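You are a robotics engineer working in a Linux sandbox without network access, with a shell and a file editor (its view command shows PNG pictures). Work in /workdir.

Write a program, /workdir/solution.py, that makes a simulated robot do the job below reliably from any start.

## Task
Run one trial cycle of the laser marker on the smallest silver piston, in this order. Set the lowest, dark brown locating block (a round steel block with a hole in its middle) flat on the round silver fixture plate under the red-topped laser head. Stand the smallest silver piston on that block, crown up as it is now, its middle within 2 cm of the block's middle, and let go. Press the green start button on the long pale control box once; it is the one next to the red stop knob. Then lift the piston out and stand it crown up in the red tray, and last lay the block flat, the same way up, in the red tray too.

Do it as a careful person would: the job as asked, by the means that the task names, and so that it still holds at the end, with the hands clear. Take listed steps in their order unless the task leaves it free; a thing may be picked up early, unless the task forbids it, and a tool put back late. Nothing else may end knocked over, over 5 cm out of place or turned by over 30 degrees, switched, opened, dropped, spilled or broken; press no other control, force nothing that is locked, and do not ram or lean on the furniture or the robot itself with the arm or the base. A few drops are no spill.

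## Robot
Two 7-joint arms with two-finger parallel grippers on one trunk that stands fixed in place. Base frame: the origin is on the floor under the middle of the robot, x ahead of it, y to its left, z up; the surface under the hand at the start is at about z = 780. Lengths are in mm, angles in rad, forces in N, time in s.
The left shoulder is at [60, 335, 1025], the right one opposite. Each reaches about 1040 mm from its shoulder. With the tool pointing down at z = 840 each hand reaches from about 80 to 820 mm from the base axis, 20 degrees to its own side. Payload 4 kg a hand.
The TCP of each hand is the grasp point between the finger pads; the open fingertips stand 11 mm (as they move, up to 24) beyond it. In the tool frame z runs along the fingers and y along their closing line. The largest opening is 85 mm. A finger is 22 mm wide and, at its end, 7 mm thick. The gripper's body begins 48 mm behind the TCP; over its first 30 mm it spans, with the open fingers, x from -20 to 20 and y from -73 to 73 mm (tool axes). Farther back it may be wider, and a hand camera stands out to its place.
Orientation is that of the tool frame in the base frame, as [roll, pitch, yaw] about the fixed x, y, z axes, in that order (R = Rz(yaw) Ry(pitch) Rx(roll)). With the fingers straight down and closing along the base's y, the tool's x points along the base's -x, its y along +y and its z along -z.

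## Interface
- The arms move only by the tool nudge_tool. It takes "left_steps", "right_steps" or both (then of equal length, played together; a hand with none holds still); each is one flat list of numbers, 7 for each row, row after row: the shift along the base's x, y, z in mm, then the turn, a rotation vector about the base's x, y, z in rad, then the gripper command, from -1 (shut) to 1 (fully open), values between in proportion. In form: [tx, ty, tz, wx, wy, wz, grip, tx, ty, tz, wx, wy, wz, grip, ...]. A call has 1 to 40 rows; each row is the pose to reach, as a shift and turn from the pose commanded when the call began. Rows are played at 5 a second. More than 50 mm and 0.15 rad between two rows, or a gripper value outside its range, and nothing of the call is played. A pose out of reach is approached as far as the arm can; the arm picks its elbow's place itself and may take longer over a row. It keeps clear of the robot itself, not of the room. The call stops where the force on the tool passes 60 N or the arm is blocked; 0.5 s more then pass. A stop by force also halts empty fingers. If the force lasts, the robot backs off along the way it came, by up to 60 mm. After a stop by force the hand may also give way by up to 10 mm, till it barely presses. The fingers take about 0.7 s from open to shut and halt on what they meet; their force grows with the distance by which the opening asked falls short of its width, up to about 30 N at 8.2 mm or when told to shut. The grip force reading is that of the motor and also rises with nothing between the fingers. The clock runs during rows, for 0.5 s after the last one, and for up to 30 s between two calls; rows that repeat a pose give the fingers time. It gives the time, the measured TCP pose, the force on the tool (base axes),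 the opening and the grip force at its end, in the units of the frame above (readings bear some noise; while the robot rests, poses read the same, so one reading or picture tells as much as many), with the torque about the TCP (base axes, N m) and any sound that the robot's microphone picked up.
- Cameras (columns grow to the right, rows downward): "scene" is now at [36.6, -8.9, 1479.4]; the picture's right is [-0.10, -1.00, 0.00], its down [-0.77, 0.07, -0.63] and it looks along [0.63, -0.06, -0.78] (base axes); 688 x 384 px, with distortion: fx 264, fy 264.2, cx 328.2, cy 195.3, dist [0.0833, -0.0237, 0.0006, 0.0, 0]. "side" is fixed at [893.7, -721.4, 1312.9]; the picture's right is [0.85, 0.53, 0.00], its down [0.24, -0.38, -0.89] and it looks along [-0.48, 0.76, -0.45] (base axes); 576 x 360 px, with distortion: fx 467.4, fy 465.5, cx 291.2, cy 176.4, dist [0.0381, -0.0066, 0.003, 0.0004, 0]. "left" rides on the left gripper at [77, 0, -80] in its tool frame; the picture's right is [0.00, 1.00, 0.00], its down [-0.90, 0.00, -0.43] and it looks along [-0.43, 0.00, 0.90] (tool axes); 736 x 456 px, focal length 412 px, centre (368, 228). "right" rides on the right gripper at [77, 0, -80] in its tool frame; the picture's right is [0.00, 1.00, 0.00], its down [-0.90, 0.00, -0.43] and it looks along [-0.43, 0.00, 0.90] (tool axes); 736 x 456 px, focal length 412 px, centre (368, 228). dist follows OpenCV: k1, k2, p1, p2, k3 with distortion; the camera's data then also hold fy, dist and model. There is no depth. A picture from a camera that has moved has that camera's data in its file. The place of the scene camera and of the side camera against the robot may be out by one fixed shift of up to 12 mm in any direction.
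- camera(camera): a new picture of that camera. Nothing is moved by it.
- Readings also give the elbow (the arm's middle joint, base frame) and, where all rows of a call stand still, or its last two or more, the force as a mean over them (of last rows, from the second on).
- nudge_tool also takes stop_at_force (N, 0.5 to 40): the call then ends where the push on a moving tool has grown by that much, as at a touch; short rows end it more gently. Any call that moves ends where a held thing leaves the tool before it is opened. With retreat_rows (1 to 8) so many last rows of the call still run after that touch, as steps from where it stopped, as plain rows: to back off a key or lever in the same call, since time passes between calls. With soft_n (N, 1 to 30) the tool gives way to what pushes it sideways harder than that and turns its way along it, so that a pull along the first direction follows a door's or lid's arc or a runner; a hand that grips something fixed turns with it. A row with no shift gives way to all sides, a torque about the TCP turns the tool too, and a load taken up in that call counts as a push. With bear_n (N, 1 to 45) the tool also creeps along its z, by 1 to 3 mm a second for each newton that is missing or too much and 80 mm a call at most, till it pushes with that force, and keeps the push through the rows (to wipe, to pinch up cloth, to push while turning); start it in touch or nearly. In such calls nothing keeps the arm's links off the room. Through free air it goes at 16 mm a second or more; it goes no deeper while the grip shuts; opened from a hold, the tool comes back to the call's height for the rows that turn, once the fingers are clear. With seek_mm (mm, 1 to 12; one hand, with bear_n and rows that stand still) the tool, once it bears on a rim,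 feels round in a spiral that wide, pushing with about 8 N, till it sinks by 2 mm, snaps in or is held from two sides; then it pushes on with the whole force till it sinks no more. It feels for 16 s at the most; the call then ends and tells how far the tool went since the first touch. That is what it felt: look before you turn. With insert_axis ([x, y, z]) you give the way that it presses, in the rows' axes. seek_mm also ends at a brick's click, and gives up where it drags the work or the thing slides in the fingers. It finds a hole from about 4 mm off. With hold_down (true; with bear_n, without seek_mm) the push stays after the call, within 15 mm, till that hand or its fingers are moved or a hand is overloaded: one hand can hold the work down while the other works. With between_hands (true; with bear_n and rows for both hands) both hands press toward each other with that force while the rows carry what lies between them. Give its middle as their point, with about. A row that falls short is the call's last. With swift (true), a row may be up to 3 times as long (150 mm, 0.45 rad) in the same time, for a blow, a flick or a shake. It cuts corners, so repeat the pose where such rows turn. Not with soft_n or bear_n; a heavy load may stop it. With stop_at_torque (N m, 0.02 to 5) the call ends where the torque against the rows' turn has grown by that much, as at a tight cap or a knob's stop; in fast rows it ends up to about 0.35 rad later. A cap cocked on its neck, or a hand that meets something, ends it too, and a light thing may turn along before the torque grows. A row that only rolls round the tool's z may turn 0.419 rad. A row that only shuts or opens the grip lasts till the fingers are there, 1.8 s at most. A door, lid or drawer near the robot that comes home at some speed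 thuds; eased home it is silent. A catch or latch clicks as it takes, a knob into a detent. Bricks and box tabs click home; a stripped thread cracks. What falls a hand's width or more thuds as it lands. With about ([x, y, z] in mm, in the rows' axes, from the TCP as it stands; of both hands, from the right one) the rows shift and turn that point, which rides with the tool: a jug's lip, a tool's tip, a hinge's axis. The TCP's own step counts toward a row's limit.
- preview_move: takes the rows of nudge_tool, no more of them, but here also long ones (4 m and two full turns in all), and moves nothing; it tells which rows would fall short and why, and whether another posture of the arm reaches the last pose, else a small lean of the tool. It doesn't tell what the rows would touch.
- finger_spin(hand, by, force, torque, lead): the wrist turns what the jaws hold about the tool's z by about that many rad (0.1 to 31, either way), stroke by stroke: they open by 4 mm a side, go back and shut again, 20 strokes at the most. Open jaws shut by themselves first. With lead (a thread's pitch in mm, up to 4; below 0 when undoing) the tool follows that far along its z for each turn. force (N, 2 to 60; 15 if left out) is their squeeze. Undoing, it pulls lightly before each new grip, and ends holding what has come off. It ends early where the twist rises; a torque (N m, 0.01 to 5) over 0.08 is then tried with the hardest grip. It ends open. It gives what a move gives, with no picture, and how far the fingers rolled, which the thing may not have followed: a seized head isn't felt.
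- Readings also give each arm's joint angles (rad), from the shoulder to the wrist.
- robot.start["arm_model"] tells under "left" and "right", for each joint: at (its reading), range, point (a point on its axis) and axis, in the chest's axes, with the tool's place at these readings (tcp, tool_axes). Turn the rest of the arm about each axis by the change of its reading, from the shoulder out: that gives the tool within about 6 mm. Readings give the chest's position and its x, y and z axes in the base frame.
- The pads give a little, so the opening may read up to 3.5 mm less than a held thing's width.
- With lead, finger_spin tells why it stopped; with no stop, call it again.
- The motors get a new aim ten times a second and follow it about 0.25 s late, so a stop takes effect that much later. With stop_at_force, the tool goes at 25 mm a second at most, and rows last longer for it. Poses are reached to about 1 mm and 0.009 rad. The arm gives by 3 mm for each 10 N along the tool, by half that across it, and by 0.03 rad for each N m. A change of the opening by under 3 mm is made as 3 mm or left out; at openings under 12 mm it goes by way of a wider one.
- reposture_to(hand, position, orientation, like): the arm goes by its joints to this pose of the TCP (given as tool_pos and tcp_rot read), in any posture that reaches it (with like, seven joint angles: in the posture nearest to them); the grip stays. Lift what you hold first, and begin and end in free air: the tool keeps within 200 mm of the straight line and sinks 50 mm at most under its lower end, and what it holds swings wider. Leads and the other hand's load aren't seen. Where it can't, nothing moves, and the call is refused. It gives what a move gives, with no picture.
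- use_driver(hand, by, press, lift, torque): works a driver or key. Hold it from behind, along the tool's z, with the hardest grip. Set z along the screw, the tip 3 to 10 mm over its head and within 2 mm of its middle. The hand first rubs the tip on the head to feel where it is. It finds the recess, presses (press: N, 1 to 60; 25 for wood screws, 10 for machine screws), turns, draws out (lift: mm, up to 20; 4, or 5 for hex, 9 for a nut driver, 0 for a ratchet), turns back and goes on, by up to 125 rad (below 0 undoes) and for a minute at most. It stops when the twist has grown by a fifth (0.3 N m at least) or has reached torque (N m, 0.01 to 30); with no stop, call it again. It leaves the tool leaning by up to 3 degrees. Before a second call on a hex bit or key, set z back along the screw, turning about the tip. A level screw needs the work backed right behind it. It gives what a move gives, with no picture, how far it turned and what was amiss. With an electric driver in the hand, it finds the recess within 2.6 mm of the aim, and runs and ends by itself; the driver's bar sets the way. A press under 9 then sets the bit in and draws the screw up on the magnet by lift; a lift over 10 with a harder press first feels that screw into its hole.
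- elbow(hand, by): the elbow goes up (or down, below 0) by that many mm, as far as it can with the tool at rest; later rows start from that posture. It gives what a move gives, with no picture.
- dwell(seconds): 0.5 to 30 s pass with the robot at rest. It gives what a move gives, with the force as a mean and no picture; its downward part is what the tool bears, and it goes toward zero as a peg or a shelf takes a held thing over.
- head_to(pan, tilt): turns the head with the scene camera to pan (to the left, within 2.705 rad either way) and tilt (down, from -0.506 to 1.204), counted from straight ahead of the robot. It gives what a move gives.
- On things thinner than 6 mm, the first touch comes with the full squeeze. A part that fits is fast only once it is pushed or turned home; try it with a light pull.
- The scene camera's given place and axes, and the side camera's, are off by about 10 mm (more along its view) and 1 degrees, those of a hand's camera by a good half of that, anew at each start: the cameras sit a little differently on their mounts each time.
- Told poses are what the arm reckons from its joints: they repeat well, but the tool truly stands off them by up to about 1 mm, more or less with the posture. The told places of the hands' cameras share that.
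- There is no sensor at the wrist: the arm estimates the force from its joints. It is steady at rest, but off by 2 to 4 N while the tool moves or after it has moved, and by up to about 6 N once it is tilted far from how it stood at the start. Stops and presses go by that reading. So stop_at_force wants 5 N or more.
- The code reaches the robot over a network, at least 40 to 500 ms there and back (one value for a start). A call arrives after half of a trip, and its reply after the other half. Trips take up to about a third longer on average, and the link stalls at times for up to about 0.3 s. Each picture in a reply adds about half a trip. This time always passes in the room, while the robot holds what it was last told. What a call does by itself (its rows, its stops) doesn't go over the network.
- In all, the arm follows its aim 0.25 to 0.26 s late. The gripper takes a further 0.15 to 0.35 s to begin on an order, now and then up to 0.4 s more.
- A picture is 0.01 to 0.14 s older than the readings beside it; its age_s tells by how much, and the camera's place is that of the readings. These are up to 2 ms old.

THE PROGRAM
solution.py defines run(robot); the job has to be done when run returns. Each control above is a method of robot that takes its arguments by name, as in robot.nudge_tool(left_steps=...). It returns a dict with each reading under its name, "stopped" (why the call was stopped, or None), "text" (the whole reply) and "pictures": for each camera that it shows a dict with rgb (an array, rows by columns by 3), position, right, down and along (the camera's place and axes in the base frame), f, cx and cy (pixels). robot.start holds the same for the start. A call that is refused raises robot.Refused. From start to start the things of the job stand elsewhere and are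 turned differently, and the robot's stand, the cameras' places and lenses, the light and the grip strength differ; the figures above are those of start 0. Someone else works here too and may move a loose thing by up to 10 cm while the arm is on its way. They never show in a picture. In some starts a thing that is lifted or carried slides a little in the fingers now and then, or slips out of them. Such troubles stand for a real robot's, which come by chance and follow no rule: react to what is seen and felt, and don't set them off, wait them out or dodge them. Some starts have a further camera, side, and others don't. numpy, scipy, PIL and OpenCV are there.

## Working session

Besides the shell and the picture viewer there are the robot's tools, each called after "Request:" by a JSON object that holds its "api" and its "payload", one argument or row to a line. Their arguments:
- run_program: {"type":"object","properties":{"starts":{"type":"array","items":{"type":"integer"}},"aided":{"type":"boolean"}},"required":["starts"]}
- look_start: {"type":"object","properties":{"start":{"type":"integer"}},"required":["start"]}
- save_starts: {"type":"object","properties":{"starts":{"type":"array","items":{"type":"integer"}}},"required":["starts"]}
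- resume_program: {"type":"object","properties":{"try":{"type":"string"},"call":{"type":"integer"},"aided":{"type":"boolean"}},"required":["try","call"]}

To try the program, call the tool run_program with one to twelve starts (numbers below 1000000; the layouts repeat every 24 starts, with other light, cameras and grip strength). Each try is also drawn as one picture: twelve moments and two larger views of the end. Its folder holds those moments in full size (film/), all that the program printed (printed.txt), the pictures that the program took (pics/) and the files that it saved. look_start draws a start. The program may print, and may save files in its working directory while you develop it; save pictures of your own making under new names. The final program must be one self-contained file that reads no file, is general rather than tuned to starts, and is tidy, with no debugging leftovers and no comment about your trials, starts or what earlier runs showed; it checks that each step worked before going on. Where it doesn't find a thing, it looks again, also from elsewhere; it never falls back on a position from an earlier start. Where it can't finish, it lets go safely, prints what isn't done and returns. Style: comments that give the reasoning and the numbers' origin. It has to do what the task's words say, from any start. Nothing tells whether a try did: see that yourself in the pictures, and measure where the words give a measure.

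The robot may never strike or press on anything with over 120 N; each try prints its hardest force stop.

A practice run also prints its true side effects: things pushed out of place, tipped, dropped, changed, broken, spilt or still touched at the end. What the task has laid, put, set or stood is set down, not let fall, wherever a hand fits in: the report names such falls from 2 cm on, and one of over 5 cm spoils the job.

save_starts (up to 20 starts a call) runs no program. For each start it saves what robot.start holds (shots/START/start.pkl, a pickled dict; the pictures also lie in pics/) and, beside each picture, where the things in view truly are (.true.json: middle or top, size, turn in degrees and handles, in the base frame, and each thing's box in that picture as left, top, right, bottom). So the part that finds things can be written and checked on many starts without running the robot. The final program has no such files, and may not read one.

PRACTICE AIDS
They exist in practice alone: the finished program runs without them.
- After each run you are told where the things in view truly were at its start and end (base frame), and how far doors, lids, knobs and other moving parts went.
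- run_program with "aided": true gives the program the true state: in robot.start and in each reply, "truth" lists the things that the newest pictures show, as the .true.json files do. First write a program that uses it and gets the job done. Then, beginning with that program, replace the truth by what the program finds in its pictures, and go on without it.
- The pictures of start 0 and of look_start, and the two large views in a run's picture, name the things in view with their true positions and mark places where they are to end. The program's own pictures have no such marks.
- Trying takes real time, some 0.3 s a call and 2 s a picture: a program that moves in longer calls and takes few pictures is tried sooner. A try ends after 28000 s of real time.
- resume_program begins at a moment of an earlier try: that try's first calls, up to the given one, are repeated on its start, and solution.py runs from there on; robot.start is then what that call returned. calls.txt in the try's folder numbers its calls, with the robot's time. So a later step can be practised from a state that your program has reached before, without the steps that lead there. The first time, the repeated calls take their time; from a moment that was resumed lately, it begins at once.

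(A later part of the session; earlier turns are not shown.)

```bash
cd /workdir && sed -n 420,800p main.py
```

```text
    points = balls[:, :3] @ axes.T + place
    for distance, top in obstacles:
        beside, above = distance(points[:, :2]), points[:, 2] - top
        gap = np.where((beside > 0) & (above > 0), np.hypot(beside, above), np.maximum(beside, above))
        least = min(least, (gap - balls[:, 3]).min())
    return least


def wrist_reach(place, tilt):
    """How near to and how far from the shoulder, seen from above, the wrist may be.

    It has to be 290 to 712 from the shoulder (elbow folded, stretched), and 360 from
    where the 421 long upper arm would end if upright: there the shoulder flips over.
    """
    rise = place[2] + WRIST * np.cos(tilt) - SHOULDER[2]
    return (np.sqrt(max(290 ** 2 - rise ** 2, 360 ** 2 - (421 - rise) ** 2, 0)),
            np.sqrt(712 ** 2 - rise ** 2))


class Arm:
    """The left arm with its leaning hand."""

    def __init__(self, robot):
        self.robot = robot
        self.reply = robot.start
        self.tilt = TILT
        self.opening = FULL_OPENING
        self.held = None
        self.wrist_limit = np.inf    # how far ahead the wrist may go

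    @property
    def place(self):
        return np.array(self.reply['left_tool_pos'], float)

    @property
    def axes(self):
        return Rotation.from_euler('xyz', self.reply['left_tcp_rot']).as_matrix()

    @property
    def heading(self):
        return unwrapped(np.arctan2(self.axes[1, 0], self.axes[0, 0]), self.place)

    @property
    def width(self):
        return self.reply['left_width']

    def at_ease(self, place, heading, tilt):
        wrist = place - WRIST * hand_axes(heading, tilt)[:, 2]
        nearest, farthest = wrist_reach(place, tilt)
        return nearest < apart(wrist, SHOULDER) < farthest and wrist[0] < self.wrist_limit

    def headings(self, place, tilt=TILT):
        """The range of easy headings at a place. For near things the wrist swings out to the left."""
        lever, distance = WRIST * np.sin(tilt), apart(place, SHOULDER)
        nearest, farthest = wrist_reach(place, tilt)

        def angle(cosine):
            return np.arccos(np.clip(cosine, -1, 1))

        least, most = (angle((distance ** 2 + lever ** 2 - reach ** 2) / (2 * distance * lever))
                       for reach in (nearest, farthest))
        # Little is allowed toward the trunk, and it fades out so that paths have no jump.
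        inward = -least if least > 0 else min(most, 0.6, (distance - lever - nearest) / 80)
        turn = min(angle((place[0] - self.wrist_limit) / lever), 2.7)
        low, high = np.clip(bearing(place) + np.array([-most, inward]), -turn, turn)
        return low, high

    def reposture(self, place, heading, tilt=TILT):
        """Take a pose with all joints well within their ranges."""
        like = [-bearing(place), 0.4, 0.0, 2.0, 0.0, 1.2 - 1.8 * tilt, bearing(place) - heading]
        orientation = Rotation.from_matrix(hand_axes(heading, tilt)).as_euler('xyz')
        self.reply = self.robot.reposture_to(
            hand='left', position=[float(v) for v in place], orientation=orientation.tolist(),
            like=[float(v) for v in like])
        self.tilt = tilt

    def nudge(self, rows, **guard):
        """Play rows of (shift, turn); True unless stopped."""
        steps = np.c_[rows, np.full(len(rows), 2 * self.opening / FULL_OPENING - 1)]
        self.reply = self.robot.nudge_tool(left_steps=steps.ravel().tolist(), **guard)
        if self.held and not self.grips():
            raise Slipped
        return not self.reply['stopped']

    def play(self, way, **guard):
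        """Go through (x, y, z, heading, tilt) poses; True unless stopped.

        Rows are the difference to the measured pose, which makes up for any sag.
        """
        for first in range(0, len(way), 40):
            rows = [[*(pose[:3] - self.place),
                     *Rotation.from_matrix(hand_axes(*pose[3:]) @ self.axes.T).as_rotvec()]
                    for pose in way[first:first + 40]]
            if not self.nudge(rows, **guard):
                return False
        return True

    def way(self, corners, step, heading=None):
        """Poses along straight legs, turning evenly but always within easy reach."""
        corners = np.array([self.place, *corners])
        run = np.r_[0, np.cumsum(np.linalg.norm(np.diff(corners, axis=0), axis=1) + 1e-3)]
        fine = np.c_[np.array([np.interp(np.linspace(0, run[-1], 200), run, c) for c in corners.T]).T,
                     np.linspace(self.heading, self.heading if heading is None else heading, 200),
                     np.linspace(np.arcsin(self.axes[2, 0]), self.tilt, 200)]
        if self.tilt == TILT:
            fine[1:, 3] = [np.clip(pose[3], *self.headings(pose[:3])) for pose in fine[1:]]
        change = np.diff(fine, axis=0)
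        rows = np.maximum(np.linalg.norm(change[:, :3], axis=1) / step,
                          np.linalg.norm(change[:, 3:], axis=1) / 0.11)    # a row may turn 0.15
        rows = np.r_[0, np.cumsum(rows + 1e-9)]
        marks = np.linspace(0, rows[-1], int(np.ceil(rows[-1])) + 1)[1:]
        return np.array([np.interp(marks, rows, c) for c in fine.T]).T

    def feel(self, goal, force, step):
        """Move gently until something is touched; True if it was."""
        return not self.play(self.way([goal], step), stop_at_force=force)

    def move(self, *corners, heading=None, tilt=None, step=30.0):
        """Move through free air (30 a row is 150 mm/s) and make sure of arriving."""
        self.tilt = self.tilt if tilt is None else tilt
        for attempt in range(4):
            way = self.way(corners, step, heading)
            if not self.play(way) and 'force' in self.reply['stopped']:
                break
            askew = Rotation.from_matrix(hand_axes(*way[-1, 3:]) @ self.axes.T).magnitude()
            if np.linalg.norm(self.place - way[-1, :3]) < 3 and askew < 0.04:
                return
            corners = corners[-1:]
            # Short twice: a joint is at its end. Unwinding it takes room.
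            if attempt == 1 and self.place[2] > HEADROOM + 20 and not self.held:
                self.reposture(self.place, self.heading, self.tilt)
        raise Hindered

    def jaws(self, opening):
        self.opening = opening
        self.nudge(np.zeros((2, 6)))

    def grips(self):
        """Whether something keeps the shut fingers apart; neither thing is under 40 across."""
        return (self.opening == 0 and self.width > 40
                and 'left the tool' not in (self.reply['stopped'] or ''))


def park_right_arm(robot):
    """Up and out to its own side, clear of the tray, the button and the left arm."""
    shift = np.array([330.0, -680.0, 1200.0]) - robot.start['right_tool_pos']
    count = max(int(np.linalg.norm(shift) / 30), 5)
    rows = [np.r_[shift * share, 0, 0, -0.47 * share, 1]
            for share in np.linspace(0, 1, count + 1)[1:]]
    robot.nudge_tool(right_steps=np.concatenate(rows).tolist())


# ---------------------------------------------------------------- the job

class Job:
    def __init__(self, robot):
        self.robot = robot
        self.arm = Arm(robot)
        self.mount = np.zeros(6)
        self.tops = {}          # the middle of each disc's top, as last seen
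        self.tray = None
        self.tray_in_doubt = False
        self.hang = None        # from the grasp point to the middle of the held thing's foot
        self.placed = {}        # where block and piston have been set down and seen to stand
        self.prepared = False
        self.piston_handled = False
        self.pressed = False

    # ---- getting about

    def head_front(self):
        """Beyond this x the hand has to stay low."""
        return self.tops[PLATE][0] - HEAD_FRONT if PLATE in self.tops else np.inf

    def go(self, goal, heading=None):
        """Move the empty hand; under the laser head it goes in and out low and straight."""
        arm, front = self.arm, self.head_front()
        if goal[0] > front + 5:
            goal = at(goal, min(goal[2], HEADROOM))
            if arm.place[0] <= front + 5:
                self.go(at((front, goal[1]), max(goal[2], min(arm.place[2], HOVER))), heading)
                arm.move(at((front, goal[1]), goal[2]))
            arm.move(goal, heading=heading, step=15)
            return
        if arm.place[0] > front + 5:
            arm.move(at(arm.place, HEADROOM - 2), step=15)
            arm.move(at((front, arm.place[1]), HEADROOM - 2), step=20)
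        if arm.place[2] < HEADROOM + 20 and goal[2] > HEADROOM + 20:
            arm.move(at(arm.place, HEADROOM + 25), step=20)
        arm.move(goal, heading=heading)

    def stand_off(self, xy, z, ahead, heading=None):
        """A hand pose from which xy lies so far ahead, outside the laser head's zone."""
        if xy[0] > self.head_front():
            return at((min(xy[0] - ahead, self.head_front()), xy[1]), z), 0.0
        heading = bearing(xy) if heading is None else heading
        for _ in range(3):    # place and easy heading depend on each other
            place = at(xy[:2] - ahead * direction(heading), z)
            heading = np.clip(heading, *self.arm.headings(place))
        return place, heading

    def control_box(self, xy):
        """Distance to the control box, which runs to the right from 45 left of the button."""
        beyond = (xy - self.tops[BUTTON][:2]) * (-1, 1) - (55, 45)
        return np.linalg.norm(np.maximum(beyond, 0), axis=-1)

    def obstacles(self, but, hollow_tray=False):
        """What stands about on the bench's front, as (distance seen from above, top level)."""
        def tray(xy):
            gap = tray_gap(xy, self.tray) - 100 * self.tray_in_doubt    # as far as it may have gone
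            return np.abs(gap + TRAY_WALL / 2) - TRAY_WALL / 2 if hollow_tray else gap

        found = [(tray, TRAY_RIM), (self.control_box, BUTTON.usual_top)]
        for disc in (BLOCK, PISTON):
            if disc is not but and disc in self.tops:
                found.append((lambda xy, top=self.tops[disc], radius=disc.radius:
                              np.linalg.norm(xy - top[:2], axis=-1) - radius, self.tops[disc][2]))
        return found

    def room(self, xy, disc):
        """The gap that a disc held at xy leaves to the nearest obstacle; 20 is for the fingers."""
        return min(distance(xy[:2]) for distance, _ in self.obstacles(but=disc)) - disc.radius - 20

    def best_heading(self, disc, grasp, opening):
        """The heading that leaves the hand most room at a grasp point, and a mark for it."""
        obstacles = self.obstacles(but=disc, hollow_tray=True)
        low, high = self.arm.headings(grasp)
        low_above, high_above = self.arm.headings(grasp + (0, 0, 65))
        low, high = max(low, low_above), min(high, high_above)
        easy = 0.0 if grasp[0] > self.head_front() else bearing(grasp)
        marks = []
        for heading in np.linspace(min(low, high), high, 30):
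            room = clearance(grasp, hand_axes(heading), opening, obstacles)
            marks.append((min(room, 12) - 2 * abs(heading - easy), heading))
        mark, heading = max(marks)
        return heading, mark

    # ---- finding

    def look(self):
        return View(self.robot.camera(camera='left')['pictures']['left'], self.mount)

    def load(self):
        """The held disc and the middle of its top."""
        disc = self.arm.held
        return disc, self.arm.place + self.hang + (0, 0, disc.height)

    def sight(self, view, disc):
        """A disc's top (or None) and None; for the fallen piston a grasp point and a heading."""
        top = spot_standing(view, disc)
        if top is None and disc is PISTON and self.piston_handled:
            return spot_fallen_piston(view) or spot_upturned_piston(view) or (None, None)
        return top, None

    def survey(self, lookout):
        """Note, roughly, whatever is still missing and shows from this lookout."""
        self.go(at((min(lookout[0], self.head_front()), lookout[1]), lookout[2]), lookout[3])
        view = self.look()
        for disc in (BLOCK, PISTON, PLATE, BUTTON):
            top = None if disc in self.tops else self.sight(view, disc)[0]
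            if top is not None:
                self.tops[disc] = top
        if self.tray is None:
            self.tray = spot_tray(view)[0]

    def search(self, name, measure, last_seen=None):
        """Measure a thing where it is thought to be; failing that, look for it, nearby first."""
        lookouts = LOOKOUTS + SPARE_LOOKOUTS
        if last_seen is not None:
            lookouts = sorted(lookouts, key=lambda lookout: apart(lookout, last_seen))
        if measure():
            return
        for lookout in lookouts:
            self.survey(lookout)
            if measure():
                return
        raise Unfinished(f'the {name} was not found')

    def find(self, disc):
        """Measure the middle of a disc's top from close by. A fallen piston is stood up first."""
        def measure():
            misses = 0
            for _ in range(8):
                if disc not in self.tops or misses == 2:
                    break
                guess = self.tops[disc]
                ahead, height = ((30, HOVER), (0, HOVER + 50))[misses]
                if guess[0] > self.head_front():
                    height += 25    # seen from before the laser head, the fixture is far ahead
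                self.go(*self.stand_off(guess, height, ahead, self.near_heading(guess)))
                top, crown = self.sight(self.look(), disc)
                if top is None:
                    misses += 1
                    continue
                self.tops[disc] = top
                if apart(top, guess) < 30:    # else it was seen too much from the side
                    if crown is None:
                        return True
                    self.stand_up(top, crown)
            self.tops.pop(disc, None)
            return False

        self.search(disc.name, measure, self.tops.get(disc))
        return self.tops[disc]

    def near_heading(self, xy):
        """Keep the heading when already close by, to save needless turning."""
        return self.arm.heading if apart(self.arm.place, xy) < 100 else None

    def measure_tray(self):
        """Look at the tray from above until three of its sides show."""
        for height in (980, 1010, 1040):
            if self.tray is None:
                return False
            self.go(*self.stand_off(self.tray, height, 60))
            tray, sure = spot_tray(self.look())
            if tray is not None:
                self.tray = tray
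            if sure:
                return True
        self.tray = None
        return False

    def find_tray(self):
        """Measure the tray, and what has been put in it, for that moves along."""
        self.tray_in_doubt = True
        self.search('red tray', self.measure_tray, self.tray)
        self.tray_in_doubt = False
        for disc in [disc for disc, place in self.placed.items() if place == 'tray']:
            self.check(disc)

    def calibrate(self):
        """Learn how the camera really sits by seeing the block from five poses.

        Turning the hand tells a shift of the camera from a shift of the block, and
        rising tells a tilt from a shift. If the sightings disagree, the block was
        moved or misread in between, and all are taken anew.
        """
        for _ in range(4):
            top = self.find(BLOCK)
            low, high = self.arm.headings(at(top, HOVER))
            first = min(high, max(bearing(top), low + 1.3))
            second = max(low, first - 1.3)
            sightings = []
            for heading, rise, ahead, aside in ((first, 0, 60, 60), (first, -45, 20, 0),
                                                (second, -45, 20, 0), (second, 0, 60, -60),
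                                                (second, 50, 40, 0)):
                xy = top[:2] + aside * direction(heading + np.pi / 2)
                self.go(*self.stand_off(xy, HOVER + rise, ahead, heading))
                view = self.look()
                seen = spot(view, BLOCK, BLOCK.usual_top)
                if seen is not None:
                    outline = view.pixels(seen[:2] + BLOCK.radius * SPOKES[::8], seen[2])
                    sightings.append((view.picture, outline))
            if len(sightings) >= 4:
                mount, misfit = fit_mount(sightings, top)
                if misfit < 2.0:    # the arm itself is only true to about 1
                    self.mount = mount
                    return
        raise Unfinished('the hand camera could not be calibrated')

    def prepare(self):
        """Find everything before anything is touched."""
        for lookout in LOOKOUTS:
            if len(self.tops) < 4 or self.tray is None:
                self.survey(lookout)
        self.arm.wrist_limit = self.find(PLATE)[0] - WRIST_FRONT
        self.calibrate()
        self.find(PISTON)
        self.find_tray()
        self.find(BUTTON)
        self.arm.wrist_limit = self.find(PLATE)[0] - WRIST_FRONT    # again, now calibrated
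        self.prepared = True

    # ---- handling

    def pick(self, disc):
        """Grip a disc that has just been found; False if it is not there after all."""
        arm, top = self.arm, self.tops[disc]
        below_top = np.array([0, 0, disc.height - disc.grip])
        heading, _ = self.best_heading(disc, top - below_top, FULL_OPENING)
```

```bash
cd /workdir && sed -n 800,1130p main.py
```

```text
        heading, _ = self.best_heading(disc, top - below_top, FULL_OPENING)
        self.go(at(top[:2] - 15 * direction(heading), top[2] + 50), heading)
        top = spot(self.look(), disc, top[2], near=top)
        if top is None:
            return False
        self.tops[disc] = top
        arm.move(at(top, min(arm.place[2], top[2] + 28)), step=15)    # fingertips 12 above it
        if arm.feel(top - below_top, force=10, step=6):
            return False
        # A last look, so as not to close askew on a thing that has been moved meanwhile.
        # If it is gone altogether, the width tells.
        top = spot(self.look(), disc, top[2])
        if top is not None and apart(top, arm.place) > 6:
            return False
        self.piston_handled |= disc is PISTON
        arm.jaws(0)
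        if not (arm.grips() and abs(arm.width - 2 * disc.radius) < 4):    # the pads give a little
            return False
        arm.held, self.hang = disc, np.array([0, 0, -disc.grip])
        self.placed.pop(disc, None)
        return True

    def measure_hang(self):
        """See how the held thing sits, for it may slide far down the pads unfelt."""
        view, (disc, expected) = self.look(), self.load()
        for slide in (0, 20):
            top = spot(view, disc, expected[2] - slide, near=expected)
            if top is not None:
                self.hang = top - (0, 0, disc.height) - self.arm.place
                break
        return view

    def carry(self, *corners, heading=None):
        """Take the held thing over these places, and return the view from the last.

        It goes in stages, shorter near obstacles, with a look after each: so neither a
        load that has slid nor a tray that has been moved leads to more than a brush.
        """
        arm, disc, corners = self.arm, self.arm.held, list(corners)
        heading = arm.heading if heading is None else heading
        while corners:
            here, ahead = arm.place[:2], apart(arm.place, corners[0])
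            length = np.clip(self.room(here, disc) / 2, 40, 150)
            share = min(length, ahead) / (ahead + sum(map(apart, corners, corners[1:])) + 1e-6)
            goal = corners.pop(0) if ahead < length + 10 else here + (corners[0] - here) * length / ahead
            way = np.linspace(here, goal, 5)
            foot = max([BENCH + disc.carried] + [top + 14 for distance, top in self.obstacles(but=disc)
                                                 if distance(way).min() < disc.radius + 20])
            for _ in range(3):
                level = min(foot - self.hang[2], HEADROOM if way[:, 0].max() > self.head_front() else np.inf)
                if level < arm.place[2] + 5:
                    break
                arm.move(at(here, level), step=12)
                self.inspect()
            arm.move(at(goal, level), step=25,
                     heading=arm.heading + (heading - arm.heading) * (share if corners else 1))
            view = self.inspect()
        return view

    def inspect(self):
        """Look at the load and at what shows of the tray."""
        view, disc = self.measure_hang(), self.arm.held
        if not self.tray_in_doubt and tray_has_moved(view, self.tray, self.load(), self.control_box):
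            self.tray_in_doubt = True
            raise Hindered
        if -self.hang[2] > disc.grip + 10 and self.room(self.arm.place, disc) > 0:
            raise Hindered    # little of it is left between the pads: better grip it afresh
        return view

    def route(self, goal):
        """A way with one bend that keeps away from other things, should the load slip."""
        start, plate = self.arm.place[:2], self.tops[PLATE]
        obstacles = self.obstacles(but=self.arm.held)
        bends = [(start + goal) / 2] + [np.array([x, y])    # over the free front of the bench
                                        for x in np.linspace(plate[0] - 440, plate[0] - 220, 8)
                                        for y in np.linspace(plate[1] - 620, plate[1] + 40, 18)]

        def cost(bend):
            total = 0.0
            for a, b in ((start, bend), (bend, goal)):
                points = np.linspace(a, b, 30)
                too_near = sum(np.clip(60 - distance(points), 0, 60).mean() for distance, _ in obstacles)
                total += apart(a, b) * (1 + 0.1 * too_near)
            return total

        return min(bends, key=cost), goal

    def set_down(self, foot, opening=FULL_OPENING):
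        """Lower the held thing until it is borne, and let go if that is at the expected level."""
        arm, disc = self.arm, self.arm.held
        goal = foot - self.hang
        arm.move(at(goal, arm.place[2]), step=15)
        # Forces read up to 4 wrong in motion; the piston tips only under far more than 8.
        touched = arm.feel(goal + (0, 0, 8), force=8, step=6) or arm.feel(goal - (0, 0, 16), 7, 1.5)
        self.measure_hang()
        if not touched or abs(arm.place[2] + self.hang[2] - foot[2]) > 9:
            raise Hindered
        self.let_go(opening)
        self.tops[disc] = foot + (0, 0, disc.height)

    def let_go(self, opening=FULL_OPENING):
        """Open, and rise straight out of the way."""
        arm = self.arm
        arm.held = None
        arm.jaws(opening)
        arm.move(at(arm.place, max(arm.place[2], HEADROOM - 2)), step=12)
        if opening < FULL_OPENING:
            arm.jaws(FULL_OPENING)

    def free_place(self, disc, tilt=TILT):
        """A place and heading on the bare front of the bench, roomy and near the hand."""
        obstacles, choices = self.obstacles(but=disc), []
        for back in (270, 330):
            for right in range(0, 500, 50):
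                grasp = at(self.tops[PLATE][:2] - (back, right), BENCH + disc.grip)
                heading = np.clip(bearing(grasp), *self.arm.headings(grasp, tilt))
                hand_room = clearance(grasp, hand_axes(heading, tilt), FULL_OPENING, obstacles)
                choices.append((min(self.room(grasp, disc), 60) + 3 * min(hand_room, 25)
                                - 0.1 * apart(grasp, self.arm.place), heading, *grasp[:2]))
        _, heading, *xy = max(choices)
        return np.array(xy), heading

    def put_aside(self):
        """Lower the held thing onto the nearest clear spot, from where it can be taken up afresh."""
        arm, disc = self.arm, self.arm.held
        for _ in range(3):
            if self.room(arm.place, disc) <= 0:
                with suppress(Hindered):
                    self.leave_fixture()
                    xy, heading = self.free_place(disc)
                    self.carry(xy, heading=heading)
        arm.feel(at(arm.place, BENCH + disc.grip - 10), force=7, step=2)

    def stand_up(self, grasp, crown):
        """Turn the fallen piston a quarter turn toward upright; upside down it needs two.

        It is gripped across its axis with the wrist on the side that is to come on top.
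        Swinging the wrist over, as far as the bench allows, turns it by 63 to 86 degrees,
        and it settles by itself. Where there is no room for that grip, it is only fetched
        to a free place, and turned at the next look.
        """
        arm, obstacles = self.arm, self.obstacles(but=PISTON, hollow_tray=True)
        above = grasp + (0, 0, 110)
        crown = bearing(grasp) + np.clip(unwrapped(crown, grasp) - bearing(grasp), -2.9, 2.9)
        tilts = [tilt for tilt in (-0.5, -0.3, -0.1) if grasp[0] < self.gate()[0] + 30
                 and arm.at_ease(grasp, crown, tilt) and arm.at_ease(above, crown, tilt)
                 and clearance(grasp, hand_axes(crown, tilt), FULL_OPENING, obstacles) > 3]
        if tilts:
            arm.reposture(above, crown, tilts[0])
            arm.move(grasp + (0, 0, 55))
        else:
            self.go(grasp + (0, 0, 55), self.best_heading(PISTON, grasp, FULL_OPENING)[0])
        if not arm.feel(grasp, force=10, step=6):
            arm.jaws(0)
        if arm.grips():
            arm.held = PISTON
            with suppress(Hindered):
                arm.move(at(grasp, HEADROOM), step=12)
                if grasp[0] > self.head_front():
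                    arm.move(at((self.gate()[0], grasp[1]), HEADROOM), step=20)
                xy, heading = self.free_place(PISTON, 1.0 if tilts else TILT)
                arm.move(at(xy, HEADROOM), heading=heading, tilt=0.0 if tilts else TILT)
                arm.move(at(xy, BENCH + 60), tilt=1.0 if tilts else TILT, step=12)
            arm.feel(at(arm.place, BENCH + 20), force=7, step=2)
        self.tops[PISTON] = at(arm.place, PISTON.usual_top)
        self.let_go()
        if tilts:
            arm.move(at(arm.place, HOVER))
            arm.reposture(*self.stand_off(self.tops[PISTON], HOVER, 30))

    def gate(self):
        """Straight before the plate: from here on the way in is free of the other pistons."""
        return self.tops[PLATE][:2] - (200, 0)

    def leave_fixture(self):
        if self.arm.place[0] > self.head_front():
            self.carry(np.array([self.gate()[0], self.arm.place[1]]))

    def seat(self, disc):
        """Where the disc's foot belongs in the fixture."""
        return at(self.tops[PLATE], PLATE.usual_top) if disc is BLOCK else self.tops[BLOCK]

    def bring_to_fixture(self, disc):
        seat = self.seat(disc)
        if self.arm.place[0] < self.gate()[0]:
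            self.carry(*self.route(self.gate()), heading=0.0)
        view = self.carry(seat[:2] - (90, 0), heading=0.0)
        if disc is PISTON:    # from here the block shows beyond it
            block = spot(view, BLOCK, seat[2], near=seat)
            if block is None or apart(block, seat) > 8:
                del self.placed[BLOCK]
                raise Hindered
        self.carry(seat[:2])
        self.set_down(seat)

    def tray_slot(self, disc, opening):
        """Foot place and heading in the tray: the piston at the far end, the block where there is room."""
        along = direction(self.tray[2])
        if along @ (self.tray[:2] - self.gate()) < 0:
            along = -along
        other = [self.tops[d] for d in (BLOCK, PISTON) if d is not disc and d in self.tops]
        choices = []
        for shift in np.arange(-55, 56, 5):
            foot = at(self.tray[:2] + shift * along, TRAY_FLOOR)
            heading, mark = self.best_heading(disc, foot + (0, 0, disc.grip), opening)
            room = min([apart(foot, top) - BLOCK.radius - PISTON.radius for top in other] + [25])
            preferred = 55 if disc is PISTON else -45
            choices.append((mark + room - 0.15 * abs(shift - preferred), heading, *foot))
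        _, heading, *foot = max(choices)
        return np.array(foot), heading

    def bring_to_tray(self, disc):
        opening = min(2 * disc.radius + 10, FULL_OPENING)
        self.leave_fixture()
        foot, heading = self.tray_slot(disc, opening)
        self.carry(*self.route(foot[:2]), heading=heading)
        self.tray_in_doubt = True    # whether or not setting down works, it may shift something
        self.set_down(foot, opening)

    def stands_in(self, disc, place):
        """Whether the disc was last seen upright at the level and place where it belongs."""
        foot = self.tops[disc] - (0, 0, disc.height)
        if place == 'fixture':    # half of the 20 that the task allows
            return apart(foot, self.seat(disc)) < 10 and abs(foot[2] - self.seat(disc)[2]) < 7
        return tray_gap(foot[:2], self.tray) < -disc.radius and abs(foot[2] - TRAY_FLOOR) < 7

    def transfer(self, disc, place):
        """One try at taking a disc to the fixture or the tray, checked by a look afterwards."""
        self.find(disc)
        if not self.pick(disc):
            if place == 'tray' and self.stands_in(disc, place):    # in a corner, out of reach
                self.placed[disc] = place
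        elif place == 'fixture':
            self.bring_to_fixture(disc)
            self.placed[disc] = place
            self.check(disc)
        else:
            self.bring_to_tray(disc)
            self.placed[disc] = place
            self.find_tray()

    def check(self, disc):
        """Look whether a disc stands where it was set down; if not, its step is open again."""
        place = self.placed.pop(disc)
        self.find(disc)
        if self.stands_in(disc, place):
            self.placed[disc] = place

    def press_start(self):
        """Press with the shut fingertips, on and on without lifting until the button clicks."""
        arm = self.arm
        top = self.find(BUTTON)
        arm.jaws(0)
        # The lowest edge of the shut, leaning fingertips is 5 ahead of the grasp point and 26 below.
        touch = at(top[:2] - 5 * direction(arm.heading), top[2] + 26)
        arm.move(touch + (0, 0, 12), step=15)
        # Hand and arm give about 1 for each newton, so each push adds little force.
        for depth in (23, 5, 5, 5, 5, 5, 5, 5):
            free = arm.play(arm.way([arm.place - (0, 0, depth)], step=1.5))
            self.pressed = 'click' in str(arm.reply.get('heard'))
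            if self.pressed or not free or arm.reply['left_wrist_force'][2] > 45:
                break
        if self.pressed:    # it clicks part way; take it to the end of its travel
            arm.play(arm.way([arm.place - (0, 0, 5)], step=1.5))
        arm.move(at(touch, HOVER), step=15)
        arm.jaws(FULL_OPENING)

    def open_steps(self):
        """The steps not yet done, in order, each as (words, action)."""
        def moves(place, *discs):
            return [(f'{disc.name} to the {place}', lambda disc=disc: self.transfer(disc, place))
                    for disc in discs if self.placed.get(disc) != place]

        steps = [] if self.prepared else [('find the things', self.prepare)]
        if self.tray_in_doubt:
            steps += [('check the tray', self.find_tray)]
        if not self.pressed:
            steps += [*moves('fixture', BLOCK, PISTON), ('press start', self.press_start)]
        return steps + moves('tray', PISTON, BLOCK)

    def withdraw(self):
        """Leave nothing in the hand, and bring the arm to rest in a fresh posture.

        Forearm and hand wind up against each other whenever the wrist passes through
        straight; left to add up from step to step, that runs a joint to its end.
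        """
        arm, disc = self.arm, self.arm.held
        if disc:
            if arm.grips():
                with suppress(Slipped):
                    self.put_aside()
            self.tops[disc] = at(arm.place, disc.usual_top)    # put down or lost, it is near here
        with suppress(Hindered):
            self.let_go()
            self.go(REST, bearing(REST))
        if arm.place[2] < HEADROOM + 20:
            raise Unfinished('the arm cannot get clear')
        with suppress(self.robot.Refused):    # the next step can also begin as the arm stands
            arm.reposture(REST, bearing(REST))

    def work(self):
        park_right_arm(self.robot)
        self.arm.reposture(LOOKOUTS[0][:3], LOOKOUTS[0][3])
        for _ in range(40):    # six steps, and room to repeat each
            if not self.open_steps():
                return
            try:
                with suppress(Slipped, Hindered, self.robot.Refused):    # the step then stays open
                    self.open_steps()[0][1]()
            finally:
                self.withdraw()
        raise Unfinished('too many tries')


def run(robot):
    job = Job(robot)
    try:
        job.work()
    except (Unfinished, robot.Refused) as trouble:
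        print('Stopped:', trouble)
    left = [words for words, _ in job.open_steps()]
    print('Not done: ' + ', '.join(left) if left else 'The trial cycle is done.')
```

```bash
cd /workdir && cp main.py solution.py && cp main.py main_v4.py && python -m pyflakes solution.py 2>&1 | head; python -c "import ast;ast.parse(open('solution.py').read());print('ok')"; grep -n "open(\|truth\|print(" solution.py
```

```text
python3.13: No module named pyflakes
ok
1119:        print('Stopped:', trouble)
1121:    print('Not done: ' + ', '.join(left) if left else 'The trial cycle is done.')
```

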